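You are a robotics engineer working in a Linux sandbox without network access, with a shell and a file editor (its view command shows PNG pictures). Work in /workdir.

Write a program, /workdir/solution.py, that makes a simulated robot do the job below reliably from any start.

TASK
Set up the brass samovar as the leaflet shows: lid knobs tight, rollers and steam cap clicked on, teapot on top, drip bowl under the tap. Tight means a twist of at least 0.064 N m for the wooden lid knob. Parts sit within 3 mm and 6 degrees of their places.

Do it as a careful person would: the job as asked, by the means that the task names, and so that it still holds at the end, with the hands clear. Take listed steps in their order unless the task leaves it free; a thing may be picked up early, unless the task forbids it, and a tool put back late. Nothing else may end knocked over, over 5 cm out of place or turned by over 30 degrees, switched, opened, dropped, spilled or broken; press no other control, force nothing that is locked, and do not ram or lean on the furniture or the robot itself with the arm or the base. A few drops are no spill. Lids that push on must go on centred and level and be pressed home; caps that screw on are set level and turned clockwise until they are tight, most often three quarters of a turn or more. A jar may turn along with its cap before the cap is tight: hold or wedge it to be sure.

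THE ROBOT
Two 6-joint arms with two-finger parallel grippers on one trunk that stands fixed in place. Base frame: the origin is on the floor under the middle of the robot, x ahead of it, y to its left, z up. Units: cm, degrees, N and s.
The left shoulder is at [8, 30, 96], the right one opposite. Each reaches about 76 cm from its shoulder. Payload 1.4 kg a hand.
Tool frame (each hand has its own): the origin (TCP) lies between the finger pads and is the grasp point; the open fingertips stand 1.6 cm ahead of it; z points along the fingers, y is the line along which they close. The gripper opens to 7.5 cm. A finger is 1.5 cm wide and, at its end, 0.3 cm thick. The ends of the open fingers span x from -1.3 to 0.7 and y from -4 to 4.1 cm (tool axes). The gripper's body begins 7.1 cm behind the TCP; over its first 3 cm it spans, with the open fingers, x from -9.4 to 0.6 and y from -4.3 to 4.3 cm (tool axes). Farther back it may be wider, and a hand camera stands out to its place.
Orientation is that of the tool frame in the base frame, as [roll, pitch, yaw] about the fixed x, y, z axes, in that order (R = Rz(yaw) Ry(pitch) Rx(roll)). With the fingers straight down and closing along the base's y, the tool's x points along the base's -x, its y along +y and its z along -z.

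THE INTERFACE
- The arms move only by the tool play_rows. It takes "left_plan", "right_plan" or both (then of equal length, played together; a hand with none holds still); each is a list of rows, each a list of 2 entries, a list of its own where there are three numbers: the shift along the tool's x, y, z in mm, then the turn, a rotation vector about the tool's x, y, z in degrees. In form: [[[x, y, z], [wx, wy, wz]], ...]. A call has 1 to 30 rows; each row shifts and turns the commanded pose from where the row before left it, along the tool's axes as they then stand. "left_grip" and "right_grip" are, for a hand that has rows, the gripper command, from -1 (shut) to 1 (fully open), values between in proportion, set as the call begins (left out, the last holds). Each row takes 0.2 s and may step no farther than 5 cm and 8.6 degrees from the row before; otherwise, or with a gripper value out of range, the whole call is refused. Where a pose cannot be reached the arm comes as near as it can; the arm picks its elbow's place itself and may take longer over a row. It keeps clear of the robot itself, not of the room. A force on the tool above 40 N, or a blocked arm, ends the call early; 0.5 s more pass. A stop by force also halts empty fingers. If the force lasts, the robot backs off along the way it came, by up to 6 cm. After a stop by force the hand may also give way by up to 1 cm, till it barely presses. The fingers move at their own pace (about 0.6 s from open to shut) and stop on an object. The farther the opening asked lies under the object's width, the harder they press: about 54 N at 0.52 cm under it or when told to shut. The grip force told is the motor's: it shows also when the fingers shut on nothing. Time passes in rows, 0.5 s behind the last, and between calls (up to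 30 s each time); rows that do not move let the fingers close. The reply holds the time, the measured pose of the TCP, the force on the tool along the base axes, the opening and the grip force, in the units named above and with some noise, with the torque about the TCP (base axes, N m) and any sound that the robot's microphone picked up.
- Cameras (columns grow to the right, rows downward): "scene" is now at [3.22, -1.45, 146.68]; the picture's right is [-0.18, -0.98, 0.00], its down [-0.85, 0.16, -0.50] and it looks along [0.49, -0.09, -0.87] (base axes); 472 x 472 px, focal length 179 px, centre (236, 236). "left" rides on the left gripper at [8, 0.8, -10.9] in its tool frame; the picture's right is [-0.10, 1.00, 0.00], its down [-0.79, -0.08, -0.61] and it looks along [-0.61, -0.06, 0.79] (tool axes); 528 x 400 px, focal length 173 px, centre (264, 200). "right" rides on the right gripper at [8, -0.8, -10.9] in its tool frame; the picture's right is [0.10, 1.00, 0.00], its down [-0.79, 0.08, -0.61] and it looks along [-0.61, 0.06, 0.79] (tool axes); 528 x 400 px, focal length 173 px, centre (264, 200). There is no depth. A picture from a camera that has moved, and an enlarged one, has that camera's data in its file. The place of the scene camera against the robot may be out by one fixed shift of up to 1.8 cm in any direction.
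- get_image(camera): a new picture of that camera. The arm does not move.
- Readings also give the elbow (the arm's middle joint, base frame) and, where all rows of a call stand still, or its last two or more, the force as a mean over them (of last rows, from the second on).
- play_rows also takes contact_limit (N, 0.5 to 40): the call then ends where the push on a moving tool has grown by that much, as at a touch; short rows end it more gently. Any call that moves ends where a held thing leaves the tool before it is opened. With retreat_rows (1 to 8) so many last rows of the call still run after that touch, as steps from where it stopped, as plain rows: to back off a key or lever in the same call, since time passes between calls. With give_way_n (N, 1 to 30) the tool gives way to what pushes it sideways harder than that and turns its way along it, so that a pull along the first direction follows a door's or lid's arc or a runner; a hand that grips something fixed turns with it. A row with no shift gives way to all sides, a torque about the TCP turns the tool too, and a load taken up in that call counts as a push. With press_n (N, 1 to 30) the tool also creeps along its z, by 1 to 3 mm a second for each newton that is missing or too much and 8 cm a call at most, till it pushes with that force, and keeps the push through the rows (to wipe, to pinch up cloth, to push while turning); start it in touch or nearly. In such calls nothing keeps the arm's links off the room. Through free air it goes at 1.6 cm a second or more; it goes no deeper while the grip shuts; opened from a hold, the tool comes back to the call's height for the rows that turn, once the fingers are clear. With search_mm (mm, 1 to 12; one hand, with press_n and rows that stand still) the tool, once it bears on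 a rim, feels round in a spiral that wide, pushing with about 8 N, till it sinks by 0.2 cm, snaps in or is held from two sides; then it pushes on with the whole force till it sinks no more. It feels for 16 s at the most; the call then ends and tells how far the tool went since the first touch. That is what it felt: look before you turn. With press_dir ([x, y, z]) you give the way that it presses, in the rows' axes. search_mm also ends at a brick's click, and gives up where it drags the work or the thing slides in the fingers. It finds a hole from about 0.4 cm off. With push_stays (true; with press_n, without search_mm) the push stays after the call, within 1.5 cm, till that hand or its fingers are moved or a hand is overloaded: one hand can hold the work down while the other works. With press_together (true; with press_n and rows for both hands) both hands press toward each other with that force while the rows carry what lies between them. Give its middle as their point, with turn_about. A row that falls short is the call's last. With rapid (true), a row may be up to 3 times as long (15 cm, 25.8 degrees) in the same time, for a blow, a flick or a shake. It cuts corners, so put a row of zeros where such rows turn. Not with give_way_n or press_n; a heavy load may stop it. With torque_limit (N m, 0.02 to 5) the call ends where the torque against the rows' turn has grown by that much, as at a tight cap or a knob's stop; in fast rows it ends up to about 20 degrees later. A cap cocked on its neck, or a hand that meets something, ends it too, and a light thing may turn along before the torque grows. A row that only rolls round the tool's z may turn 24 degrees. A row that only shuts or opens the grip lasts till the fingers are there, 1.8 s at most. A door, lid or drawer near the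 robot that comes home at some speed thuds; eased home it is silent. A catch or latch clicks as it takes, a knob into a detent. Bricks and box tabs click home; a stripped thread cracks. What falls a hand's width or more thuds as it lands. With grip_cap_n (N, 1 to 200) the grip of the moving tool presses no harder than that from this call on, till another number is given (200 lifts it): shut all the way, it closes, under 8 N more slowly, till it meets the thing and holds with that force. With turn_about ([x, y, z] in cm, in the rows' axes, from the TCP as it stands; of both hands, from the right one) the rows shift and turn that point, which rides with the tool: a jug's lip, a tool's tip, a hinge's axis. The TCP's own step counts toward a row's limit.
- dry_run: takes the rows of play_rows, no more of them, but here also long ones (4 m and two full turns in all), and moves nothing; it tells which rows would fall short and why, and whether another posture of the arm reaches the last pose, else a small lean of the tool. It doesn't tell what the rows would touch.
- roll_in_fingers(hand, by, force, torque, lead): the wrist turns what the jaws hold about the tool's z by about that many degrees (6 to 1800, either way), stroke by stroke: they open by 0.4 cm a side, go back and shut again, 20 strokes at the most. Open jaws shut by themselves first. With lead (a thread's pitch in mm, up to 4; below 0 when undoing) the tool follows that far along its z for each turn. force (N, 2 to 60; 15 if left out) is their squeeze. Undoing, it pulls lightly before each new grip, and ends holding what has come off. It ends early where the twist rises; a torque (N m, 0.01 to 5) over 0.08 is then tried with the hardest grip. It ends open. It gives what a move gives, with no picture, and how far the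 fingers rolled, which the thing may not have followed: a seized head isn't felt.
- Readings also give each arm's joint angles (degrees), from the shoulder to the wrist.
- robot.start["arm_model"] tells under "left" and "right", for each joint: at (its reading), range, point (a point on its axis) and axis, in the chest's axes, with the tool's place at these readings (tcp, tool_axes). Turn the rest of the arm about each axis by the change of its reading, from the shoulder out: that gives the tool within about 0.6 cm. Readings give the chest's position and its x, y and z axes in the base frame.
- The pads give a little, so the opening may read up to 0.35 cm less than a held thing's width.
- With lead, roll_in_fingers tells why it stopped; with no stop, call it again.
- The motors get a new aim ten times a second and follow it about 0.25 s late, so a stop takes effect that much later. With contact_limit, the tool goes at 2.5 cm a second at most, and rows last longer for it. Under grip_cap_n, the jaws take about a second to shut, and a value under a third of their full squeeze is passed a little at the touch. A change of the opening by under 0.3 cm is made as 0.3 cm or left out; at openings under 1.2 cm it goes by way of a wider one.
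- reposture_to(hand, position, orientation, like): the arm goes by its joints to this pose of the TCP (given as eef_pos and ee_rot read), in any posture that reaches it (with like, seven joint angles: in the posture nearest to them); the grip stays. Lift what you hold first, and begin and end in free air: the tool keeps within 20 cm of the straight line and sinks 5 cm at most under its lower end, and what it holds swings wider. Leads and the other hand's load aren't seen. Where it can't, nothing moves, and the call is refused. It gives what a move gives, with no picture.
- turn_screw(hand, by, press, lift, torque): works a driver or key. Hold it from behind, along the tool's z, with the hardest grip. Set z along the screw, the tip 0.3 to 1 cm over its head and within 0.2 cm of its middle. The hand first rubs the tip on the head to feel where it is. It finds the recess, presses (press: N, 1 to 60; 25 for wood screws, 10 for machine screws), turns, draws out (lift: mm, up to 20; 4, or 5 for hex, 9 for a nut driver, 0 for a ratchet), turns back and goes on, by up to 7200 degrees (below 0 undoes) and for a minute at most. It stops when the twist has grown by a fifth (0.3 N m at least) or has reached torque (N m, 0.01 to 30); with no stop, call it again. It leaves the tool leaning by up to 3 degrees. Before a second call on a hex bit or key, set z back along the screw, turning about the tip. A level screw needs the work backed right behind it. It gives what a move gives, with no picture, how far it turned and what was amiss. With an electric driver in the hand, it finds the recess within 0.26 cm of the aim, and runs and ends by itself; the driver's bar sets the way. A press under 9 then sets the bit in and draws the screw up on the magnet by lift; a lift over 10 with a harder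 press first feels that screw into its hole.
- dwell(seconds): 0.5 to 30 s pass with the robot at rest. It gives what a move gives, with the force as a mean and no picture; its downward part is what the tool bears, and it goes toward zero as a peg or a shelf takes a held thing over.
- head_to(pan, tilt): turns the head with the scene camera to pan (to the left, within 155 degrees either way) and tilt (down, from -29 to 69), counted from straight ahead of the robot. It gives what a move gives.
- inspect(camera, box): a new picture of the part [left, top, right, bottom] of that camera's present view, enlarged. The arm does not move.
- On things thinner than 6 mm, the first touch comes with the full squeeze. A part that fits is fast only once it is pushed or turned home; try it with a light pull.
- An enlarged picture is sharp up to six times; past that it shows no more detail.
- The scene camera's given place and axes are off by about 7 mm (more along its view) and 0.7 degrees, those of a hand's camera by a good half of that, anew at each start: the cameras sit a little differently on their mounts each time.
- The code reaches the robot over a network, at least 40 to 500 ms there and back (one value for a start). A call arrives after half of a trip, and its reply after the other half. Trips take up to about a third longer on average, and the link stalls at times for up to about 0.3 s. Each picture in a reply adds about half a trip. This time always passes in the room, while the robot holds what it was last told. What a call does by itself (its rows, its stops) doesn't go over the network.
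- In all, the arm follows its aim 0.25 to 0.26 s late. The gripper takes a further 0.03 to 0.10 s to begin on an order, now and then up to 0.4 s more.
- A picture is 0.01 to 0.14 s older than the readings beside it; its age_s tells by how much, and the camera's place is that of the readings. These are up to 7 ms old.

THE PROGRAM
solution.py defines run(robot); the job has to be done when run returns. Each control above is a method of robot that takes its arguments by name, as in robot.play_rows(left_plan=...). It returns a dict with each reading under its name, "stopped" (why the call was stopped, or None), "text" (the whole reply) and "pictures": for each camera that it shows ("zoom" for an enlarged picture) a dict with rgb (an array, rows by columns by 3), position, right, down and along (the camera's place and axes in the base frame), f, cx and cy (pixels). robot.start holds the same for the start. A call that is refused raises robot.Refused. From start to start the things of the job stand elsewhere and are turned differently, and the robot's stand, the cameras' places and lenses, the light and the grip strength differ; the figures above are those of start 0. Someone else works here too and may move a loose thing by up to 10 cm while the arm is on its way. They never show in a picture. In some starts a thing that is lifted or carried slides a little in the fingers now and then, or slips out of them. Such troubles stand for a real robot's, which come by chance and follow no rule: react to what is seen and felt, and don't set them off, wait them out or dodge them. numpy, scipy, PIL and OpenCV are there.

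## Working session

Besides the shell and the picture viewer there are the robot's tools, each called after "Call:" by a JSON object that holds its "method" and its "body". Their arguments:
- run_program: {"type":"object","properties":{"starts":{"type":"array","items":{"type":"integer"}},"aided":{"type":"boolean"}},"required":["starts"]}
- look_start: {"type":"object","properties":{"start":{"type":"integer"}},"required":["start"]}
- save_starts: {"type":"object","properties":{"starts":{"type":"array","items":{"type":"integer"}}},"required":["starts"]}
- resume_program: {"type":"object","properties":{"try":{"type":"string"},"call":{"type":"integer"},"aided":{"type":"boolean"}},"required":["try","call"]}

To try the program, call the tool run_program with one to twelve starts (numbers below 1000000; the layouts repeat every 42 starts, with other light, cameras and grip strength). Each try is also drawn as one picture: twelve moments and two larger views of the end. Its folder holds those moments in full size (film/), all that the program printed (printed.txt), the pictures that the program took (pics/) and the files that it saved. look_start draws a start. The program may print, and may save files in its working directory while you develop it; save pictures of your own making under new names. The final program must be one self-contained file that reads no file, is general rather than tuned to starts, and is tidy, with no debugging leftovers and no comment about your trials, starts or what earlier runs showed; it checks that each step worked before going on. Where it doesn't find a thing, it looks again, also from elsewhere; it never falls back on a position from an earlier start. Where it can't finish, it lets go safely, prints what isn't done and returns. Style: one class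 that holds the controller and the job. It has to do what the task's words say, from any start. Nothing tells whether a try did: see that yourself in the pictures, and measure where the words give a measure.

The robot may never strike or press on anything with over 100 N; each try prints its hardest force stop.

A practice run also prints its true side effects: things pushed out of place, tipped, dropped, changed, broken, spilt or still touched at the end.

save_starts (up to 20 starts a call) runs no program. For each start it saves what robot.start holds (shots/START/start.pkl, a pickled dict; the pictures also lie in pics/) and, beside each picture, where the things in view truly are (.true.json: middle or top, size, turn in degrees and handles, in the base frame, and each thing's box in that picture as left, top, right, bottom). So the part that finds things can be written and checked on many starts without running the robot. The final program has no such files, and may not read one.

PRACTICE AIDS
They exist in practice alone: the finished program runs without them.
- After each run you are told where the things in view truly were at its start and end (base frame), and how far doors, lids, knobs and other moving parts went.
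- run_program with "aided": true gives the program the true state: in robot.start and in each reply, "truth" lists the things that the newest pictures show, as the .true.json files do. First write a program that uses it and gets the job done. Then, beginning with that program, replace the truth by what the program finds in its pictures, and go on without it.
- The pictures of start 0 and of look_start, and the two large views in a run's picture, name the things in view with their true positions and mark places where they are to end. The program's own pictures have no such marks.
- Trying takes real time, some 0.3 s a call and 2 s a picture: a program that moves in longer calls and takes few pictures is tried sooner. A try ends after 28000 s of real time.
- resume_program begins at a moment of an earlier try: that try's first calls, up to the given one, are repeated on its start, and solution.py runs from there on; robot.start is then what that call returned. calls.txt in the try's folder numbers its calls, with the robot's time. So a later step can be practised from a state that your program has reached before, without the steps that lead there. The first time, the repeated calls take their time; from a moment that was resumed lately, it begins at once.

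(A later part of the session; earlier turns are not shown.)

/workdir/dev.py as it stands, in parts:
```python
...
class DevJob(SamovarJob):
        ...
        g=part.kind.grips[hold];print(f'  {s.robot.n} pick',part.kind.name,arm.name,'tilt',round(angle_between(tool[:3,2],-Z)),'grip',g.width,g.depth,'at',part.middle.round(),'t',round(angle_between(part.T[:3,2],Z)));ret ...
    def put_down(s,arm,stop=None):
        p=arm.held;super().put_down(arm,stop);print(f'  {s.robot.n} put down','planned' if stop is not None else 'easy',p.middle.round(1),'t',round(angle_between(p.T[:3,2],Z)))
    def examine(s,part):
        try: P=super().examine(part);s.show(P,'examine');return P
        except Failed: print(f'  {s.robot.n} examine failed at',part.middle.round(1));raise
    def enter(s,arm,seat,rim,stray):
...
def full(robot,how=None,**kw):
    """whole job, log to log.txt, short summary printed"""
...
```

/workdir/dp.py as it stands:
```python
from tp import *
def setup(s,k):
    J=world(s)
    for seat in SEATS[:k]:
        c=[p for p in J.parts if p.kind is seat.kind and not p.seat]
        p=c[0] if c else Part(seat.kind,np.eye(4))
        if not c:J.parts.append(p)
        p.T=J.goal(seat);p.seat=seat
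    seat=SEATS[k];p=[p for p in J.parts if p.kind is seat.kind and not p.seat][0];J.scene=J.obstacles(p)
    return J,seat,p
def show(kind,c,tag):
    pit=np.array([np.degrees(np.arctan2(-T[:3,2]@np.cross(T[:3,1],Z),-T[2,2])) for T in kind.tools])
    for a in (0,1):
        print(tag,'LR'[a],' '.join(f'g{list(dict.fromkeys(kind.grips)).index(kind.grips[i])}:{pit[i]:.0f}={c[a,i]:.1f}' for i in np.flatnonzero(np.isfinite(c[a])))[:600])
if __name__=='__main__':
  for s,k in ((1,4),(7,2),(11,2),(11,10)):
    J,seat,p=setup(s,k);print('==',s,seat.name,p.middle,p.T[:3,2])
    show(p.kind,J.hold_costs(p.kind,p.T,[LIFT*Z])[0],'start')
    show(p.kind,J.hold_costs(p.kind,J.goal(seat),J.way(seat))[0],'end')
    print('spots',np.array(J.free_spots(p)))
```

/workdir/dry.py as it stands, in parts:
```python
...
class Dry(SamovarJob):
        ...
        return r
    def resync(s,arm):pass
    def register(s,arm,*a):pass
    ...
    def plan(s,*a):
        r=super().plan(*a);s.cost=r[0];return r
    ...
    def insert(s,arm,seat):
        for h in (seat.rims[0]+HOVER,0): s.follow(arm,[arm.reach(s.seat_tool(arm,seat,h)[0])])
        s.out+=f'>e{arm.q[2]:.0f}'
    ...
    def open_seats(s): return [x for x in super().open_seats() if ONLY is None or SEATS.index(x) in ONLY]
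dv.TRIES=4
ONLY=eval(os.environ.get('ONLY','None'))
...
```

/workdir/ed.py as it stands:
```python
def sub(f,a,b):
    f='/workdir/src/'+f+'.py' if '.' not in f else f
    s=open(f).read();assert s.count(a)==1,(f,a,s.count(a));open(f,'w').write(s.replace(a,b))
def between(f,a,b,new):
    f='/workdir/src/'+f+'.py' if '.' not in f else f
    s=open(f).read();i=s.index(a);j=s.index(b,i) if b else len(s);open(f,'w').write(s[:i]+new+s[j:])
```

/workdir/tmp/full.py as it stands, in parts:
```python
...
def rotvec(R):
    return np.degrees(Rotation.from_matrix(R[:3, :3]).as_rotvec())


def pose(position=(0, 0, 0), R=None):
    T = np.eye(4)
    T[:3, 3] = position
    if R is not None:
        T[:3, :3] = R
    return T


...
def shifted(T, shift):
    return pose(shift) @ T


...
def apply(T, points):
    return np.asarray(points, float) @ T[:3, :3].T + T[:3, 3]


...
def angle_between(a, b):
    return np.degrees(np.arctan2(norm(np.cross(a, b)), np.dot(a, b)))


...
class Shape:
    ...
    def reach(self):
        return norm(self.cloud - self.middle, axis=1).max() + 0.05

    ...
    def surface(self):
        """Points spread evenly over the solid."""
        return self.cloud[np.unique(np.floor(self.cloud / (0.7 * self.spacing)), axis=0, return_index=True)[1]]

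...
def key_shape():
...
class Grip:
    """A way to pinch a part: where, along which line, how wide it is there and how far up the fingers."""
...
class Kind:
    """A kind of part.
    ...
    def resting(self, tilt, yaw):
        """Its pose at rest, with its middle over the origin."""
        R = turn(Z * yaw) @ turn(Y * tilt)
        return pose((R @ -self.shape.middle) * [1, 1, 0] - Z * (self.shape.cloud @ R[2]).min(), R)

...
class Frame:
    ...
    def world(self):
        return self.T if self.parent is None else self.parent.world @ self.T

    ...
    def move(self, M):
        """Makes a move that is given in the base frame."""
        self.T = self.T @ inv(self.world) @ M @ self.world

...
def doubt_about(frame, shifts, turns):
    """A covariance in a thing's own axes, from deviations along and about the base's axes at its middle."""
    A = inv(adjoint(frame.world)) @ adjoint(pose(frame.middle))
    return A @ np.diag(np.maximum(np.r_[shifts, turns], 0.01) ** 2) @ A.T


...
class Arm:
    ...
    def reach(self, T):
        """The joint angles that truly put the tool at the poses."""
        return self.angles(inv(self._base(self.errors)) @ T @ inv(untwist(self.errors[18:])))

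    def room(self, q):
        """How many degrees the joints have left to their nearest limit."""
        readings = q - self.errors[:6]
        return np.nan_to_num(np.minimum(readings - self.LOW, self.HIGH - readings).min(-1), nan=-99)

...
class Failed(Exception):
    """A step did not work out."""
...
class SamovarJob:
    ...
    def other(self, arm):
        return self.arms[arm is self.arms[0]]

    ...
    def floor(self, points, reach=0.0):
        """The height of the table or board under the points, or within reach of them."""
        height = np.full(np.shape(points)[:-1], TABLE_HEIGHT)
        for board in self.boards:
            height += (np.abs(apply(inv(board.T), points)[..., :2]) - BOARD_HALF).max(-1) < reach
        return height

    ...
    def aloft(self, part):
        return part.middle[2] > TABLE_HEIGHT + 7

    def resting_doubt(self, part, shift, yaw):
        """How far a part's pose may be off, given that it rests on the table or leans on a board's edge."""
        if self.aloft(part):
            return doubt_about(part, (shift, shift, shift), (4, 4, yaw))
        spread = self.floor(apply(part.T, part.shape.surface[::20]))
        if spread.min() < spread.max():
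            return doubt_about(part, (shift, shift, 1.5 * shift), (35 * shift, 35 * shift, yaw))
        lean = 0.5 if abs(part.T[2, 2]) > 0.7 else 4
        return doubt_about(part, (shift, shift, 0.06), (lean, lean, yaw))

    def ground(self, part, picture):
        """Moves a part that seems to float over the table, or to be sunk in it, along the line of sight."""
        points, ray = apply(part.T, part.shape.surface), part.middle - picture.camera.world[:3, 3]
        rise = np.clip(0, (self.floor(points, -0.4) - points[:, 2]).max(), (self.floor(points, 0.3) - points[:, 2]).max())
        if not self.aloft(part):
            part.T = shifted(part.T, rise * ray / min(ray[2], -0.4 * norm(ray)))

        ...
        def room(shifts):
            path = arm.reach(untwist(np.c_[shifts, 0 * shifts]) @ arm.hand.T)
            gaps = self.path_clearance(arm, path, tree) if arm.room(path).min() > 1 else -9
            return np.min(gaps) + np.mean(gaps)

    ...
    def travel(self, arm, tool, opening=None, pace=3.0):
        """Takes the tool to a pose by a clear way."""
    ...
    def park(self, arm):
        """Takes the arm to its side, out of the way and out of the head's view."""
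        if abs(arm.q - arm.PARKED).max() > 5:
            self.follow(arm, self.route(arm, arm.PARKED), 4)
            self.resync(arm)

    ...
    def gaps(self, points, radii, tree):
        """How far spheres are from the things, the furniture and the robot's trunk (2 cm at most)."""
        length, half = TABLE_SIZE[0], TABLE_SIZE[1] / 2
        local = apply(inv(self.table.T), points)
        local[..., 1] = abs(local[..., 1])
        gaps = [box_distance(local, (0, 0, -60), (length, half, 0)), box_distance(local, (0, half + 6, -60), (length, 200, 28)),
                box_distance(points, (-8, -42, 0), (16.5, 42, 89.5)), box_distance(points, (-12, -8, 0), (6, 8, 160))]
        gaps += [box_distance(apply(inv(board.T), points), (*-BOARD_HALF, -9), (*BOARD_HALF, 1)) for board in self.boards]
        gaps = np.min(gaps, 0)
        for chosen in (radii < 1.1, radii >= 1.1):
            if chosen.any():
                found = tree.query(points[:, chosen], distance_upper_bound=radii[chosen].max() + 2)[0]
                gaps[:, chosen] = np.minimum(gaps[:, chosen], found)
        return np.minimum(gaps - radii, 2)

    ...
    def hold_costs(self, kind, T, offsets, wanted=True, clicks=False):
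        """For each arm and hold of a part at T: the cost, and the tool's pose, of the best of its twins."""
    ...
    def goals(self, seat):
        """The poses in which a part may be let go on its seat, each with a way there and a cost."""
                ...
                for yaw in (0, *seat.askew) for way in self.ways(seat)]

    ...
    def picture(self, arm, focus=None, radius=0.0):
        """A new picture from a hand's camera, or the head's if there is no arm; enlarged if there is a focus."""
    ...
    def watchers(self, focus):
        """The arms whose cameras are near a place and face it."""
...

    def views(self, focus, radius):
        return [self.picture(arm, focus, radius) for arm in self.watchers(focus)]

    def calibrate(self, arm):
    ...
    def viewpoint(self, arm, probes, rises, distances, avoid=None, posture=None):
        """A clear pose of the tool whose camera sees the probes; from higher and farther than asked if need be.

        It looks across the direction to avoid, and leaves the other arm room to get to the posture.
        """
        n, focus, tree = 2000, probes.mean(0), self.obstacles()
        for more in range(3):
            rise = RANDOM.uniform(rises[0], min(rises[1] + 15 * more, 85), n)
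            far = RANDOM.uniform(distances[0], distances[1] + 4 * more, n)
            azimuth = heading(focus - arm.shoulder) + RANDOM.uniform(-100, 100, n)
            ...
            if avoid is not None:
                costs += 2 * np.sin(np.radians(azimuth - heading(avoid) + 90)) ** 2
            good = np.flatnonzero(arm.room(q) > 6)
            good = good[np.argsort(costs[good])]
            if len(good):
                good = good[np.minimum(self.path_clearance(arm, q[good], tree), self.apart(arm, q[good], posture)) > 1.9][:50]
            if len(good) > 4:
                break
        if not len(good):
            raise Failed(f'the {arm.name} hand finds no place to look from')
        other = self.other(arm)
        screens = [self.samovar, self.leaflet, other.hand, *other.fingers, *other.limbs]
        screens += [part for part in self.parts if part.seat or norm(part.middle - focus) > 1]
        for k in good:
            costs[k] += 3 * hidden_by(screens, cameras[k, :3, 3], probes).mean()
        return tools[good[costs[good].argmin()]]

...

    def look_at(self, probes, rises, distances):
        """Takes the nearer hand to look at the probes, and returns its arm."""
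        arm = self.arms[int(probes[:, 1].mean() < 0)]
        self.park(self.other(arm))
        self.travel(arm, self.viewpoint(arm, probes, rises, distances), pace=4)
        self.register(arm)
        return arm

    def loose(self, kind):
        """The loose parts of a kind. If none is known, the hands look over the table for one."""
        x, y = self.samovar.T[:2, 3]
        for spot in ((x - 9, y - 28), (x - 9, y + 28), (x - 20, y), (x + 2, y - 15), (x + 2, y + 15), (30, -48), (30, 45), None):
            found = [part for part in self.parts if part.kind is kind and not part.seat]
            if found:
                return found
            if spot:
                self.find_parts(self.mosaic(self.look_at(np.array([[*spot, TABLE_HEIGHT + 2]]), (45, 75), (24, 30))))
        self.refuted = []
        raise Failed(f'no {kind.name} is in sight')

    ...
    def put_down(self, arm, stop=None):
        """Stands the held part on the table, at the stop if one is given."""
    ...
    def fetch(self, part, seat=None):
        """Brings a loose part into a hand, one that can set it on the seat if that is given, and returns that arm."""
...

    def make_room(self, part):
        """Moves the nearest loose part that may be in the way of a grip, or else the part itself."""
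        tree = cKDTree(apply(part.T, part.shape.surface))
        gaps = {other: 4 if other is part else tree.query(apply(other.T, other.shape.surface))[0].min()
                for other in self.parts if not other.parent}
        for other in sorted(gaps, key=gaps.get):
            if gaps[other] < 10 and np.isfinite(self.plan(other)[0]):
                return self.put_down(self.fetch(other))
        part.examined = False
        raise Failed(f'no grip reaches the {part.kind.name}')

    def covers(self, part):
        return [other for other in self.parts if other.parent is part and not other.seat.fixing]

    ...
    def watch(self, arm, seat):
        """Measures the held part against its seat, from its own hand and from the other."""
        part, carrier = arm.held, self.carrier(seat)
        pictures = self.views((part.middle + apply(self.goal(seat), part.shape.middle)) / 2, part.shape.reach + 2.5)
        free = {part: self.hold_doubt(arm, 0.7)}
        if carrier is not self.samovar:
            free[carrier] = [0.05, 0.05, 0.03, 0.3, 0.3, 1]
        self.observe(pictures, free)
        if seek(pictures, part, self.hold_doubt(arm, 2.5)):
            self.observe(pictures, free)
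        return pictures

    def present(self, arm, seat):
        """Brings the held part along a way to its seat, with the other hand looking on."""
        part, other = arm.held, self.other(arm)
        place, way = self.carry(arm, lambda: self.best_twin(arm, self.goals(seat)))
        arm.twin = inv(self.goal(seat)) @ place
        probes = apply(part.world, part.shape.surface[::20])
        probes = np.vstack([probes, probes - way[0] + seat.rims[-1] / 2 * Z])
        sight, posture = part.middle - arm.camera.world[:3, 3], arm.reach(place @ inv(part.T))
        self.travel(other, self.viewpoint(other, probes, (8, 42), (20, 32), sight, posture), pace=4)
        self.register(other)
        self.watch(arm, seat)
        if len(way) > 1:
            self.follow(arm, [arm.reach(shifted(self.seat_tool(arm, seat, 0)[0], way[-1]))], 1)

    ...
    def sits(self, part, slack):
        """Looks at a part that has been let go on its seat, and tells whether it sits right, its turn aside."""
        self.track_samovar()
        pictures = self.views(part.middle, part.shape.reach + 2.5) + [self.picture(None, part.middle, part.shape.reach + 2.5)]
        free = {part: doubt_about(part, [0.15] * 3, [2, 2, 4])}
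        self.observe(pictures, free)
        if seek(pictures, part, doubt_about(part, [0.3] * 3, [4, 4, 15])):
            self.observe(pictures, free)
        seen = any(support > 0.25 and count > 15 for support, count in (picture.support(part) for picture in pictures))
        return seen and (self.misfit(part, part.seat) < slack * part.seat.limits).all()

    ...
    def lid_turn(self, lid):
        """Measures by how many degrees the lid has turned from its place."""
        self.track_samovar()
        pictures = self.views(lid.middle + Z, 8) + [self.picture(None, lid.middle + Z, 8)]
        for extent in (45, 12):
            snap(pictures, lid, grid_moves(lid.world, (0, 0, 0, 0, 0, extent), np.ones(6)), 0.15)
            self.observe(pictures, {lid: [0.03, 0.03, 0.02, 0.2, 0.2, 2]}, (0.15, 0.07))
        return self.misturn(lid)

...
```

```bash
cd /workdir; python3 - <<'E'
from ed import *
sub('j_look','''        if not len(good):
            raise Failed(f'the {arm.name} hand finds no place to look from')
''','''        if not len(good):
            return None
''')
sub('j_look','"""A clear pose of the tool whose camera sees the probes; from higher and farther than asked if need be.','"""A clear pose of the tool whose camera sees the probes, from higher and farther if need be; or None.')
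between('j_look','    def look_at(','    def loose(','''    def look_at(self, probes, rises, distances):
        """Takes a hand, the nearer if it can, to look at the probes, and returns its arm."""
        for arm in self.arms[::-1 if probes[:, 1].mean() < 0 else 1]:
            self.park(self.other(arm))
            tool = self.viewpoint(arm, probes, rises, distances)
            if tool is not None:
                self.travel(arm, tool, pace=4)
                self.register(arm)
                return arm
        raise Failed('no hand finds a place to look from')

''')
sub('k_job','''        sight, posture = part.middle - arm.camera.world[:3, 3], arm.reach(place @ inv(part.T))
        self.travel(other, self.viewpoint(other, probes, (8, 42), (20, 32), sight, posture), pace=4)
        self.register(other)
''','''        tool = self.viewpoint(other, probes, (8, 42), (20, 32), part.middle - arm.camera.world[:3, 3],
                              arm.reach(place @ inv(part.T)))
        if tool is not None:
            self.travel(other, tool, pace=4)
            self.register(other)
''')
sub('k_job','with the other hand looking on.','with the other hand looking on if there is room.')
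sub('j_look','''    def views(self, focus, radius):
        return [self.picture(arm, focus, radius) for arm in self.watchers(focus)]
''','''    def views(self, focus, radius, count=3):
        """Enlarged pictures from the hands that face a place, and from the head if they are fewer than the count."""
        return [self.picture(arm, focus, radius) for arm in [*self.watchers(focus), None][:count]]
''')
sub('k_job',"part.shape.middle)) / 2, part.shape.reach + 2.5)","part.shape.middle)) / 2, part.shape.reach + 2.5, 2)")
sub('k_job','''self.views(part.middle, part.shape.reach + 2.5) + [self.picture(None, part.middle, part.shape.reach + 2.5)]
        free = {part: doubt_about(part, [0.15] * 3, [2, 2, 4])}
''','''self.views(part.middle, part.shape.reach + 2.5)
        self.ground(part, pictures[0])
        free = {part: doubt_about(part, [0.15] * 3, [2, 2, 4]) if self.aloft(part) else self.resting_doubt(part, 0.15, 4)}
''')
sub('k_job',"self.views(lid.middle + Z, 8) + [self.picture(None, lid.middle + Z, 8)]","self.views(lid.middle + Z, 8)")
sub('g_see',"spread = self.floor(apply(part.T, part.shape.surface[::20]))","spread = self.floor(apply(part.world, part.shape.surface[::20]))")
sub('g_see',"lean = 0.5 if abs(part.T[2, 2]) > 0.7 else 4","lean = 0.5 if abs(part.world[2, 2]) > 0.7 else 4")
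sub('g_see',"points, ray = apply(part.T, part.shape.surface), part","points, ray = apply(part.world, part.shape.surface), part")
sub('g_see',"            part.T = shifted(part.T, rise * ray / min(ray[2], -0.4 * norm(ray)))","            part.move(pose(rise * ray / min(ray[2], -0.4 * norm(ray))))")
sub('dry.py',"    def resync(s,arm):pass","""    def viewpoint(s,*a):
        r=super().viewpoint(*a)
        if r is None:s.out+='[noview]'
        return r
    def resync(s,arm):pass""")
E
grep -n "views(" src/*.py; python3 -c "import dv"; (time OMP_NUM_THREADS=1 python3 dry.py $(seq 0 19) ) > tmp/dry1.txt 2>&1 &
sleep 420; cat /workdir/tmp/dry1.txt
```

```text
src/j_look.py:27:    def views(self, focus, radius, count=3):
src/k_job.py:141:        pictures = self.views((part.middle + apply(self.goal(seat), part.shape.middle)) / 2, part.shape.reach + 2.5, 2)
src/k_job.py:284:        pictures = self.views(part.middle, part.shape.reach + 2.5)
src/k_job.py:346:        pictures = self.views(lid.middle + Z, 8)
0 [56. -8.] |0 L0.6t30>e57 |1 L3.5t10 R0.8t25>e67 |2 L1.0t38>e62 |3 R1.7t50>e62 |4 L1.1t45>e59 stl80 th |5 R3.4t53[r4 0s]>e68 str80 th |6 R0.8t30>e64 |7 R0.5t40>e59 |8 R1.1t45>e76 :: Not done: ring lid, teapot, teapot lid, drip bowl. 46s
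1 [ 55. -13.] |0 L0.6t25>e66 |1 L3.5t10 R0.7t20>e55 |2 L2.4t53>e48 |3 R0.9t40[r4 0s]>e66 |4 L1.7t53>e60 stl80 th |5 L8.4t38 R1.3t2[r4 0s]>e126 str80 th |6 R0.6t22[r4 0s]>e75 |7 R0.3t35>e64 |8 R1.0t40>e80 :: Not done: ring lid, teapot, teapot lid, drip bowl. 65s
2 [ 56. -10.] |0 L0.6t25>e61 |1 L3.4t5 R0.7t20>e67 |2 L0.9t38>e63 |3 R1.3t45>e69 |4 L1.3t45>e54 stl80 th |5 L3.2t0 R0.2t29>e60 str80 th |6 R1.8t45>e89 |7 R0.2t35>e60 |8 R1.0t40>e75 :: Not done: ring lid, teapot, teapot lid, drip bowl. 56s
3 [42.  0.] |0 L0.1t10>e79 |1 L3.5t5 R0.6t11>e82 |2 L1.0t23>e104 |3 L0.2t20>e70 |4 L0.1t23>e78 stl80 th |5 L0.2t23>e61 str80 th |6 R1.0t15[r4 1s]>e73 |7 R0.1t25>e68 |8 R0.8t30>e76 :: Not done: ring lid, teapot, teapot lid, drip bowl. 54s
4 [ 45. -12.] |0 L0.3t15>e65 |1 L3.3t5 R0.5t10>e84 |2 L0.8t30>e63 |3[r4 0s] R0.2t20>e85 |4 L0.4t20>e108 str80 th |5 L1.7t3>e87 str80 th |6 R0.2t7[r4 0s]>e80 |7 R0.3t35>e94 |8 R0.7t25>e83 :: Not done: ring lid, teapot, teapot lid, drip bowl. 48s
5 [54. -7.] |0 L0.4t25>e57 |1 L3.5t5 R0.7t20>e58 |2 L0.9t38>e66 |3[r4 0s] R1.5t50>e64 |4 L1.2t45>e63 stl80 th |5 R3.1t52>e99 str80 th |6 R1.1t38>e89 |7 R0.2t35>e67 |8 R1.0t40>e69 :: Not done: ring lid, teapot, teapot lid, drip bowl. 43s
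6 [51. -8.] |0 L0.4t20>e59 |1 L3.2t0 R0.5t10>e63 |2 L0.8t30>e67 |3 R0.6t35[r4 0s]>e66 |4 L0.7t38>e61 str80 th |5 L3.1t0 R0.1t29>e72 str80 th |6 R1.4t38>e95 |7 R0.1t30>e60 |8 R0.9t35>e75 :: Not done: ring lid, teapot, teapot lid, drip bowl. 58s
7 [ 42. -13.] |0 L0.2t5>e60 |1 L3.4t0 R0.4t6>e85 |2 L6.5t24 !!the tap key lies badly in the fingers |2 R0.0t0 R0.0t3 L0.0t3 L0.0t2 R0.0t1 L0.0t2 !!no grip gets hold of the tap key |2 L0.0t1 L0.0t2 L0.0t1 R0.0t2 L0.0t0 R0.0t1 !!no grip gets hold of the tap key |2 L0.0t2 R0.0t3 R0.0t2 L0.0t0 L0.0t0 R0.0t1 !!no grip gets hold of the tap key :: Not done: tap key, ring lid, left knob, right knob, steam ca 136s
8 [52. -3.] |0 L0.3t25>e69 |1 L3.4t0 R0.8t25>e77 |2 L0.8t30>e81 |3 L0.8t40>e66 |4 L0.7t38>e64 stl80 th |5 L2.2t45>e64 str80 th |6 R0.6t22>e59 |7 R0.2t35>e65 |8 R1.1t40>e74 :: Not done: ring lid, teapot, teapot lid, drip bowl. 43s
9 [ 46. -14.] |0 L0.3t20>e69 |1 L3.5t0 R0.6t15>e91 |2 L0.9t38>e57 |3 R0.3t20>e82 |4 R0.1t23>e77 str80 th |5 R0.1t23[r4 0s]>e80 str80 th |6 R0.4t7[r4 0s]>e79 |7 R0.1t20>e74 |8 R0.7t25>e77 :: Not done: ring lid, teapot, teapot lid, drip bowl. 51s
10 [58. -9.] |0 L0.7t30>e62 |1 L3.6t10 R0.8t25>e59 |2 L1.1t38>e53 |3 R2.1t55>e59 |4 L2.7t45>e45 stl80 th |5 L3.5t0 R0.5t36>e61 str80 th |6 R0.5t30>e61 |7 R0.6t40>e55 |8 R1.1t45>e69 :: Not done: ring lid, teapot, teapot lid, drip bowl. 54s
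```

```bash
sleep 200; cd /workdir; tail -n +12 tmp/dry1.txt | cut -c1-420
```

```text
11 [63. -3.] |0 L0.8t30>e65 |1 L4.6t20 R1.7t30>e60 |2 L10.5t36 L8.2t2 L8.3t2[hit -0.3 back_off] L8.4t6 L8.6t2 L8.7t2 !!no grip gets hold of the tap key |2 L8.8t6 L9.0t2 L9.1t2 L9.2t6 L9.4t2 L9.5t2 !!no grip gets hold of the tap key |2 L9.6t6 L9.8t2 L9.9t2 L10.0t6 L10.2t2 L10.3t2 !!no grip gets hold of the tap key |2 L10.4t6 L10.6t2 L10.7t2 L10.8t6 L11.0t2 L11.1t2 !!no grip gets hold of the tap key :: Not done: tap ke
12 [56. -7.] |0 L0.5t30>e58 |1 L3.4t5 R0.8t25>e62 |2 L0.9t38>e58 |3 L1.9t50>e56 |4 L1.0t45>e67 stl80 th |5 R2.9t52>e87 str80 th |6 R0.5t30>e66 |7 R0.5t40>e66 |8 R1.1t45>e76 :: Not done: ring lid, teapot, teapot lid, drip bowl. 44s
13 [58. -8.] |0 L0.7t30>e66 |1 L3.7t15 R0.8t24>e65 |2 L0.9t38>e68 |3 R2.0t50>e58 |4 L1.9t45>e56 stl80 th |5 L3.7t30 R0.5t36>e60 str80 th |6 R0.5t30>e61 |7 R0.5t40>e64 |8 R1.1t45>e70 :: Not done: ring lid, teapot, teapot lid, drip bowl. 49s
14 [ 51. -14.] |0 L0.5t30>e57 |1 L3.2t0 R0.5t10>e72 |2 L0.9t38>e64 |3 R0.4t30>e70 |4 L1.3t45>e63 str80 th |5 L3.1t0 R0.1t21>e72 str80 th |6 R0.6t15>e73 |7 R0.4t35>e80 |8 R0.8t30>e74 :: Not done: ring lid, teapot, teapot lid, drip bowl. 52s
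15 [62. -4.] |0 L1.0t35>e59 |1 L4.2t15 R1.4t30>e66 |2 L0.9t38>e58 |3 L3.7t55>e59 |4 L2.9t53>e61 stl80 th |5 L4.7t30 R1.4t44>e56 str80 th |6 R1.5t38>e50 |7 R2.5t50[r4 0s]>e58 |8 R1.4t55>e59 :: Not done: ring lid, teapot, teapot lid, drip bowl. 70s
16 [42. -8.] |0 L0.2t5>e75 |1 L4.4t0 R0.4t6[r4 0s]>e82 |2 L1.0t23>e78 |3 R0.3t20>e81 |4 L0.1t23>e62 stl80 th |5 R0.6t30>e98 str80 th |6 R0.2t7>e82 |7 R0.1t20>e75 |8 R0.7t25>e86 :: Not done: ring lid, teapot, teapot lid, drip bowl. 49s
17 [51. -9.] |0 L0.4t25>e61 |1 L3.4t5 R0.6t15[r5 0s]>e62 |2 L0.8t30>e65 |3 R1.2t45>e86 |4 L0.7t38>e64 str80 th |5 L3.3t30 R0.1t22>e60 str80 th |6 R1.6t38[r4 0s]>e101 |7 R0.1t30>e63 |8 R0.9t35>e74 :: Not done: ring lid, teapot, teapot lid, drip bowl. 49s
18 [53. -3.] |0 L0.3t20>e59 |1 L3.4t0 R0.7t20>e60 |2 L3.7t32[r4 0s]>e114 |3 L1.0t40>e68 |4 L0.7t38>e64 stl80 th |5 L1.9t11>e81 str80 th |6 R0.7t30>e67 |7 R0.3t35>e58 |8 R1.1t45>e84 :: Not done: ring lid, teapot, teapot lid, drip bowl. 46s
19 [57.  1.] |0 L0.4t25>e57 |1 L3.6t10 R0.9t25>e64 |2 L0.8t30>e82 |3 L1.2t45>e73 |4 L0.6t38>e58 stl80 th |5 L3.5t27 R0.5t11>e112 str80 th |6 R1.4t37>e66 |7 R1.0t45>e53 |8 L1.2t50>e69 :: Not done: ring lid, teapot, teapot lid, drip bowl. 51s

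real	10m15.860s
user	18m42.506s
sys	0m49.494s
```

```bash
cd /workdir; python3 - <<'E'
from ed import *
sub('dry.py',"dv.TRIES=4","dv.TRIES=7")
sub('dry.py',"    def resync(s,arm):pass","""    def put_down(s,arm,stop=None):
        p=arm.held;super().put_down(arm,stop);k=p.kind;t=angle_between(p.T[:3,2],Z);r=min(k.rests,key=lambda r:abs(r-t));m=p.middle
        M=min((shifted(k.resting(r,y),[m[0],m[1],s.floor(m)]) @ tw for y in np.arange(0,360,3) for tw in (k.twins if k.period==180 else [np.eye(4)])),key=lambda T:norm(rotvec(T@inv(p.T))) if k.period else angle_between(T[:3,2],p.T[:3,2]))
        p.T=shifted(M,Z*RANDOM.normal()*.04);s.out+='v' if stop is not None else f'(easy {t:.0f})'
    def resync(s,arm):pass""")
E
cat > t1.py <<'E'
from dp import *
for s in (7,11,18):
    J,seat,p=setup(s,2);print('==',s,p.middle,p.T[:3,2])
    show(p.kind,J.hold_costs(p.kind,p.T,[LIFT*Z])[0],'start')
    for T,way,c in J.goals(seat): show(p.kind,J.hold_costs(p.kind,T,way)[0]+c,f'end{c:.1f}')
E
python3 t1.py | cut -c1-420
```

```text
== 7 [41.9  30.6  74.71] [ 0.12  0.98 -0.16]
start L g2:128=1.3 g2:120=0.9 g2:112=0.7 g2:105=0.5 g2:98=0.4 g2:90=0.5 g2:82=0.7 g2:75=1.3 g2:68=2.5 g2:-68=1.3 g2:-75=1.0 g2:-82=0.7 g2:-90=0.5 g2:-98=0.4 g2:-105=0.4 g2:-112=0.6 g2:-120=0.7 g2:-128=1.0 g2:-135=1.6 g2:-142=2.4
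start R 
end0.0 L g0:-15=3.6 g0:-23=1.5 g0:-30=1.7 g0:-38=2.2 g0:-45=2.2 g0:-53=1.6 g0:-60=1.1 g0:-68=1.0 g0:-75=0.8 g0:-82=1.1 g1:30=1.3 g1:23=0.6 g1:15=0.7 g1:7=1.3 g1:-23=1.4 g1:-30=0.4 g2:30=1.4 g2:23=0.6 g2:15=0.7 g2:7=1.4 g2:-23=1.7 g2:-30=0.3
end0.0 R g0:75=0.8 g0:68=0.5 g0:60=0.5 g0:53=0.6 g0:45=1.3 g0:38=2.0 g0:30=2.0 g0:23=1.8 g0:15=1.6 g0:7=1.4 g0:0=1.2 g0:-7=1.2 g0:-15=1.3 g0:-23=1.5 g0:-30=1.7 g0:-38=2.2 g0:-45=2.2 g0:-53=1.6 g0:-60=1.1 g0:-68=1.0 g0:-75=1.2 g1:-23=0.2 g1:-30=0.3 g2:-15=1.6 g2:-23=0.0 g2:-30=0.2
end2.9 L g1:-45=3.8 g1:-53=3.6 g1:-60=3.7 g1:-68=3.9 g1:-75=4.2 g2:-38=3.9 g2:-45=3.0 g2:-53=3.1 g2:-60=3.1 g2:-68=3.2 g2:-75=3.5
end2.9 R g0:-30=3.0 g0:-38=3.0 g0:-45=3.0 g0:-53=3.3 g0:-60=4.4 g1:60=5.8 g1:53=3.6 g1:45=3.4 g1:38=3.2 g1:30=3.1 g1:23=2.9 g1:15=3.0 g1:7=3.2 g1:-45=4.0 g1:-53=4.9 g2:53=3.2 g2:45=3.0 g2:38=3.0 g2:30=2.9 g2:23=2.9 g2:15=2.9 g2:7=3.0 g2:0=3.6 g2:-38=3.9 g2:-45=3.4
end2.2 L g1:-38=3.0 g1:-45=3.9 g1:-53=4.9 g1:-60=4.7 g1:-68=4.0 g1:-75=4.1 g2:-23=3.2 g2:-30=2.3 g2:-38=3.2
end2.2 R g0:-30=2.6 g0:-38=2.3 g0:-45=2.3 g0:-53=2.4 g0:-60=2.5 g0:-68=3.0 g0:-75=4.0 g1:45=2.9 g1:38=2.6 g1:30=2.5 g1:23=2.7 g1:15=3.2 g1:-38=4.5 g1:-75=4.9 g2:45=4.1 g2:38=3.2 g2:30=2.5 g2:23=2.6 g2:15=3.1 g2:-23=3.2 g2:-30=2.3 g2:-38=4.7
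end2.2 L g0:-30=2.6 g0:-38=2.3 g0:-45=2.3 g0:-53=2.4 g0:-60=2.5 g0:-68=2.5 g0:-75=2.7
end2.2 R g0:60=3.4 g0:53=2.6 g0:45=2.4 g0:38=2.3 g0:30=2.3 g0:23=2.3 g0:15=2.3 g0:7=2.4 g0:0=2.4 g0:-7=3.0 g0:-30=2.6 g0:-38=2.8 g1:-38=2.5 g1:-45=2.5 g1:-53=3.0 g2:-23=3.2 g2:-30=2.3 g2:-38=2.4 g2:-45=2.8 g2:-53=3.7
end2.9 L g0:-30=3.0 g0:-38=3.0 g0:-45=3.3 g0:-53=3.5 g0:-60=3.5 g0:-68=3.5 g0:-75=3.6
end2.9 R g0:45=3.2 g0:38=3.1 g0:30=2.9 g0:23=2.9 g0:15=3.0 g0:7=3.3 g0:0=3.9 g0:-30=3.0 g0:-38=3.3 g0:-45=4.7 g0:-53=5.6 g0:-60=5.6 g0:-68=4.7 g0:-75=4.2 g1:-45=3.8 g1:-53=3.7 g1:-60=4.2 g1:-68=5.2 g2:-38=3.9 g2:-45=3.0 g2:-53=3.1 g2:-60=3.6 g2:-68=4.6
== 11 [41.5  39.9  74.71] [ 0.98  0.1  -0.16]
start L g2:-135=1.6
start R 
end0.0 L g0:-38=9.2 g0:-45=2.7 g0:-53=1.6 g0:-60=1.1 g0:-68=1.0 g0:-75=0.8 g0:-82=1.1 g0:-90=1.9 g1:-38=0.4 g1:-45=0.1 g1:-53=0.2 g1:-60=0.2 g1:-68=0.3 g1:-75=0.7 g1:-82=1.1 g1:-90=2.6 g2:-38=0.3 g2:-45=0.1 g2:-53=0.2 g2:-60=0.2 g2:-68=0.3 g2:-75=0.6 g2:-82=1.1 g2:-90=2.2
end0.0 R g0:68=1.5 g0:60=1.0 g0:53=1.0 g0:45=1.7 g0:38=2.3 g0:30=2.5 g0:23=3.1 g0:15=5.5 g0:-38=3.8 g0:-45=2.5 g0:-53=1.6 g0:-60=1.1 g0:-68=1.0 g0:-75=0.9 g0:-82=1.9 g0:-90=3.5 g1:-23=1.8 g1:-30=0.1 g1:-38=0.1 g1:-45=0.1 g1:-53=0.2 g1:-60=0.2 g1:-68=0.3 g1:-75=0.7 g1:-82=1.3 g2:-23=1.6 g2:-30=0.1 g2:-38=0.1 g2:-45=0.1 g2:-53=0.2 g2:-60=0.2 g2:-68=0.3 g2:-75=0.6 g2:-82=1.1 g2:-90=4.5
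end2.9 L g1:-45=3.8 g1:-53=3.6 g1:-60=3.7 g1:-68=3.9 g1:-75=4.1 g1:-82=4.6 g1:-90=5.8 g2:-38=3.9 g2:-45=3.0 g2:-53=3.1 g2:-60=3.1 g2:-68=3.2 g2:-75=3.5 g2:-82=4.0 g2:-90=5.5
end2.9 R g0:-30=3.0 g0:-38=3.0 g0:-45=3.0 g0:-53=3.1 g0:-60=3.1 g0:-68=3.2 g0:-75=3.4 g0:-82=3.9
end2.2 L g1:-38=2.4 g1:-45=2.3 g1:-53=2.4 g1:-60=2.5 g1:-68=2.5 g1:-75=2.9 g1:-82=3.3 g1:-90=4.8 g2:-30=3.1 g2:-38=2.3 g2:-45=2.3 g2:-53=2.4 g2:-60=2.5 g2:-68=2.5 g2:-75=2.8 g2:-82=3.3 g2:-90=5.0
end2.2 R g0:-30=2.6 g0:-38=2.3 g0:-45=2.3 g0:-53=2.4 g0:-60=2.5 g0:-68=2.5 g0:-75=2.7 g0:-82=3.2 g0:-90=4.4 g1:-38=2.5 g1:-45=2.3 g1:-53=2.4 g1:-60=2.5 g1:-68=2.5 g1:-75=2.9 g1:-82=3.4 g1:-90=4.2 g2:-30=3.8 g2:-38=2.4 g2:-45=2.3 g2:-53=2.4 g2:-60=2.5 g2:-68=2.5 g2:-75=2.8 g2:-82=3.4 g2:-90=4.3
end2.2 L g0:-30=4.9 g0:-38=2.3 g0:-45=2.3 g0:-53=2.4 g0:-60=2.5 g0:-68=2.5 g0:-75=2.7 g0:-82=3.2 g0:-90=4.1 g1:75=4.6 g1:68=3.2 g1:60=3.4 g1:53=4.1 g1:45=5.7 g1:-60=5.1 g1:-68=3.2 g1:-75=3.1 g1:-82=4.4 g2:75=3.8 g2:68=3.1 g2:60=3.4 g2:53=4.2 g2:45=6.3 g2:-60=5.7 g2:-68=3.4 g2:-75=3.1 g2:-82=4.4
end2.2 R g1:-38=2.4 g1:-45=2.3 g1:-53=2.4 g1:-60=2.5 g1:-68=2.5 g1:-75=2.9 g1:-82=3.4 g2:-23=3.9 g2:-30=2.3 g2:-38=2.3 g2:-45=2.3 g2:-53=2.4 g2:-60=2.5 g2:-68=2.5 g2:-75=2.8 g2:-82=3.4
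end2.9 L g0:-30=3.9 g0:-38=3.0 g0:-45=3.0 g0:-53=3.1 g0:-60=3.1 g0:-68=3.2 g0:-75=3.4 g0:-82=3.9 g0:-90=5.2
end2.9 R g0:60=4.1 g0:53=3.8 g0:45=3.6 g0:38=3.6 g0:30=3.7 g0:23=4.1 g0:15=6.0 g0:-38=4.0 g0:-45=3.1 g0:-53=3.1 g0:-60=3.1 g0:-68=3.2 g0:-75=3.5 g0:-82=4.5 g0:-90=5.5 g1:-45=3.8 g1:-53=3.7 g1:-60=3.8 g1:-68=3.9 g1:-75=4.1 g1:-82=4.7 g1:-90=6.3 g2:-38=3.9 g2:-45=3.0 g2:-53=3.1 g2:-60=3.1 g2:-68=3.2 g2:-75=3.5 g2:-82=4.0 g2:-90=6.3
== 18 [30.5  38.2  74.71] [-0.73  0.66 -0.16]
start L g2:120=1.1 g2:112=0.7 g2:105=0.5 g2:98=0.4 g2:90=0.5 g2:82=0.6 g2:75=0.8 g2:68=1.3 g2:60=1.8 g2:53=2.8 g2:45=5.3 g2:38=7.8 g2:-68=1.4 g2:-75=1.1 g2:-82=0.9 g2:-90=0.7 g2:-98=1.0
start R 
end0.0 L g0:-15=2.7 g0:-23=1.5 g0:-30=1.7 g0:-38=2.2 g0:-45=2.2 g0:-53=1.6 g0:-60=1.1 g0:-68=1.0 g0:-75=0.8 g0:-82=1.1 g0:-90=2.7 g1:-23=0.2 g1:-30=0.1 g1:-38=0.1 g1:-45=0.1 g1:-53=0.2 g1:-60=0.2 g1:-68=0.3 g1:-75=0.7 g1:-82=1.1 g1:-90=3.7 g2:-15=2.6 g2:-23=0.0 g2:-30=0.1 g2:-38=0.1 g2:-45=0.1 g2:-53=0.2 g2:-60=0.2 g2:-68=0.3 g2:-75=0.6 g2:-82=1.1
end0.0 R g0:-7=1.5 g0:-15=1.3 g0:-23=1.5 g0:-30=1.7 g0:-38=2.2 g0:-45=2.2 g0:-53=1.6 g0:-60=1.1 g0:-68=1.0 g0:-75=0.8 g0:-82=1.4 g0:-90=3.5 g1:-23=0.2 g1:-30=0.1 g1:-38=0.1 g1:-45=0.1 g1:-53=0.2 g1:-60=0.2 g1:-68=0.3 g1:-75=0.7 g1:-82=1.2 g2:-15=1.6 g2:-23=0.0 g2:-30=0.1 g2:-38=0.1 g2:-45=0.1 g2:-53=0.2 g2:-60=0.2 g2:-68=0.3 g2:-75=0.6 g2:-82=1.3
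end2.9 L g0:68=5.1 g0:60=3.9 g0:53=3.5 g0:45=3.3 g0:38=3.3 g0:30=3.4 g0:23=3.7 g0:15=4.3 g0:7=5.4 g0:-30=4.9 g0:-38=4.1 g0:-45=3.8 g0:-53=3.8 g0:-60=4.1 g1:-45=3.8 g1:-53=3.6 g1:-60=3.7 g1:-68=3.9 g1:-75=4.1 g1:-82=5.1 g2:-38=3.9 g2:-45=3.0 g2:-53=3.1 g2:-60=3.1 g2:-68=3.2 g2:-75=3.5 g2:-82=4.5
end2.9 R g0:-30=3.0 g0:-38=3.0 g0:-45=3.0 g0:-53=3.1 g0:-60=3.1 g0:-68=3.2 g0:-75=3.4 g1:30=4.2 g1:23=3.7 g1:15=3.6 g1:7=3.6 g2:23=4.0 g2:15=3.7 g2:7=3.6 g2:0=4.2
end2.2 L g1:-38=2.4 g1:-45=2.3 g1:-53=2.4 g1:-60=2.5 g1:-68=2.5 g1:-75=2.9 g1:-82=3.7 g2:-23=3.2 g2:-30=2.3 g2:-38=2.3 g2:-45=2.3 g2:-53=2.4 g2:-60=2.5 g2:-68=2.5 g2:-75=2.8 g2:-82=3.8
end2.2 R g0:-30=2.6 g0:-38=2.3 g0:-45=2.3 g0:-53=2.4 g0:-60=2.5 g0:-68=2.5 g0:-75=2.7 g0:-82=3.5 g1:75=3.4 g1:68=2.7 g1:60=2.5 g1:53=2.5 g1:45=2.4 g1:38=2.5 g1:30=2.5 g1:23=2.7 g1:15=2.9 g1:7=3.2 g1:-38=2.4 g1:-45=2.3 g1:-53=2.4 g1:-60=2.5 g1:-68=2.5 g1:-75=3.0 g1:-82=4.4 g2:75=2.9 g2:68=2.6 g2:60=2.5 g2:53=2.4 g2:45=2.4 g2:38=2.4 g2:30=2.5 g2:23=2.6 g2:15=2.9 g2:7=3.2 g2:-23=3.2 g2:-30=2.3 g2:-38=2.3 g2:-45=2.3 g2:-
end2.2 L g0:-30=2.6 g0:-38=2.3 g0:-45=2.3 g0:-53=2.4 g0:-60=2.5 g0:-68=2.5 g0:-75=2.7 g0:-82=3.4 g1:75=3.0 g1:68=2.5 g1:60=2.5 g1:53=2.4 g1:45=2.3 g1:38=2.3 g1:30=2.3 g1:23=2.2 g1:15=2.3 g1:7=2.8 g1:0=4.5 g1:-38=2.4 g1:-45=2.3 g1:-53=2.4 g1:-60=2.5 g1:-68=2.5 g1:-75=3.2 g2:75=3.0 g2:68=2.5 g2:60=2.5 g2:53=2.4 g2:45=2.3 g2:38=2.3 g2:30=2.3 g2:23=2.2 g2:15=2.4 g2:7=3.2 g2:-23=4.5 g2:-30=2.5 g2:-38=2.3 g2:-45=2.3 g2:-53
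end2.2 R g0:7=3.7 g0:0=3.2 g0:-7=3.5 g1:-38=2.4 g1:-45=2.3 g1:-53=2.4 g1:-60=2.5 g1:-68=2.5 g1:-75=2.9 g2:-23=3.2 g2:-30=2.3 g2:-38=2.3 g2:-45=2.3 g2:-53=2.4 g2:-60=2.5 g2:-68=2.5 g2:-75=2.8
end2.9 L g0:-30=3.0 g0:-38=3.0 g0:-45=3.0 g0:-53=3.1 g0:-60=3.1 g0:-68=3.2 g0:-75=3.4 g0:-82=4.3
end2.9 R g0:75=3.6 g0:68=3.2 g0:60=3.1 g0:53=3.1 g0:45=3.0 g0:38=3.0 g0:30=2.9 g0:23=2.9 g0:15=2.9 g0:7=3.0 g0:0=3.3 g0:-7=3.9 g0:-30=3.0 g0:-38=3.0 g0:-45=3.0 g0:-53=3.1 g0:-60=3.1 g0:-68=3.2 g0:-75=3.8 g1:-45=3.8 g1:-53=3.7 g1:-60=3.8 g1:-68=3.9 g1:-75=4.1 g1:-82=5.7 g2:-38=3.9 g2:-45=3.0 g2:-53=3.1 g2:-60=3.1 g2:-68=3.2 g2:-75=3.5 g2:-82=5.1
```

```bash
cd /workdir; python3 - <<'E'
from ed import *
sub('i_plan','''        """How far spheres are from the things, the furniture and the robot's trunk (2 cm at most)."""''','''        """How far spheres are from the things, the furniture and the robot's trunk (2 cm at most).

        Fingertips may brush the table and the boards.
        """''')
sub('i_plan','''        gaps = np.min(gaps, 0)
        for chosen''','''        gaps = np.min(gaps, 0) + 0.1
        for chosen''')
between('k_job','    def make_room(','    def covers(','''    def make_room(self, part):
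        """Moves a part from where no way leads on; if no grip reaches it, the nearest part that may be in the way."""
        tree = cKDTree(apply(part.T, part.shape.surface))
        gaps = {other: tree.query(apply(other.T, other.shape.surface))[0].min() for other in self.parts if not other.parent}
        for other in sorted(gaps, key=gaps.get):
            if gaps[other] < 10 and np.isfinite(self.plan(other)[0]):
                return self.put_down(self.fetch(other))
        part.examined = False
        raise Failed(f'no grip reaches the {part.kind.name}')

''')
E
python3 -c "import dv"; time ONLY=[2] OMP_NUM_THREADS=1 timeout 560 python3 dry.py 7 11 18 107 111 118 127 131 138 147 | cut -c1-330
```

```text
7 [ 42. -13.] |2 L6.1t32[r4 1s]>e125 th th :: The samovar is set up. 11s
11 [63. -3.] |2 L8.3t29v L3.6t17>e105 :: The samovar is set up. 12s
18 [53. -3.] |2 L3.3t32>e116 :: The samovar is set up. 4s
107 [ 42. -13.] |2 L14.9t24v R10.8t1v R7.6t32[r4 1s]>e170 th th :: The samovar is set up. 23s
111 [63. -3.] |2 L0.0t0(easy 2) L3.4t24>e102 :: The samovar is set up. 7s
118 [53. -3.] |2 L3.2t32>e119 :: The samovar is set up. 4s
127 [ 42. -13.] |2 L0.0t0(easy 2) L14.9t24v R10.8t1v R7.8t32>e168 th th :: The samovar is set up. 27s
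131 [63. -3.] |2 L0.0t0(easy 1) L6.0t32>e48 th :: The samovar is set up. 11s
138 [53. -3.] |2 !!no grip reaches the tap key |2 !!no grip reaches the tap key |2 !!no grip reaches the tap key |2 !!no grip reaches the tap key |2 !!no grip reaches the tap key |2 !!no grip reaches the tap key |2 !!no grip reaches the tap key :: Not done: tap key. 14s
147 [ 42. -13.] |2 L0.0t0(easy 3) L15.7t29v R11.3t1v R8.0t46>e112 th th :: The samovar is set up. 26s
real	1m18.991s
user	2m8.677s
sys	0m7.210s
```

```bash
cd /workdir; python3 - <<'E'
from ed import *
between('c_parts',"KEY = Kind(","LID = Kind(",'''KEY = Kind('tap key', 'brass', key_shape(), [
    Grip((0, 0, 4.6), X, 0.42, 0.6, 2), Grip((0, 0, 4.07), Y, 3.66, 0.4, cost=0.7), Grip((0, 0, 4.07), Y, 3.66, 1.25, cost=2),
    Grip((0, 0, 1.2), Y, 0.94, cost=1)], stops=(99,), rests=(0,), period=180)
''')
E
python3 -c "import dv"; time ONLY=[2] OMP_NUM_THREADS=1 timeout 560 python3 dry.py 138 158 107 178| cut -c1-330
cat > solution.py <<'E'
import sys;sys.path.insert(0,'/workdir')
from dev import *
def run(robot):
    full(robot,limit=14)
E
```

```text
138 [53. -3.] |2 L5.3t14v L3.3t32>e114 :: The samovar is set up. 11s
158 [53. -3.] |2 L5.3t14v L3.3t32>e114 :: The samovar is set up. 11s
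107 [ 42. -13.] |2 L13.5t32v R9.6t6[r4 1s]v R7.4t32>e165 th th :: The samovar is set up. 23s
178 [53. -3.] |2 L5.6t17v L3.0t32>e114 :: The samovar is set up. 10s
real	0m34.281s
user	0m52.019s
sys	0m2.913s
```

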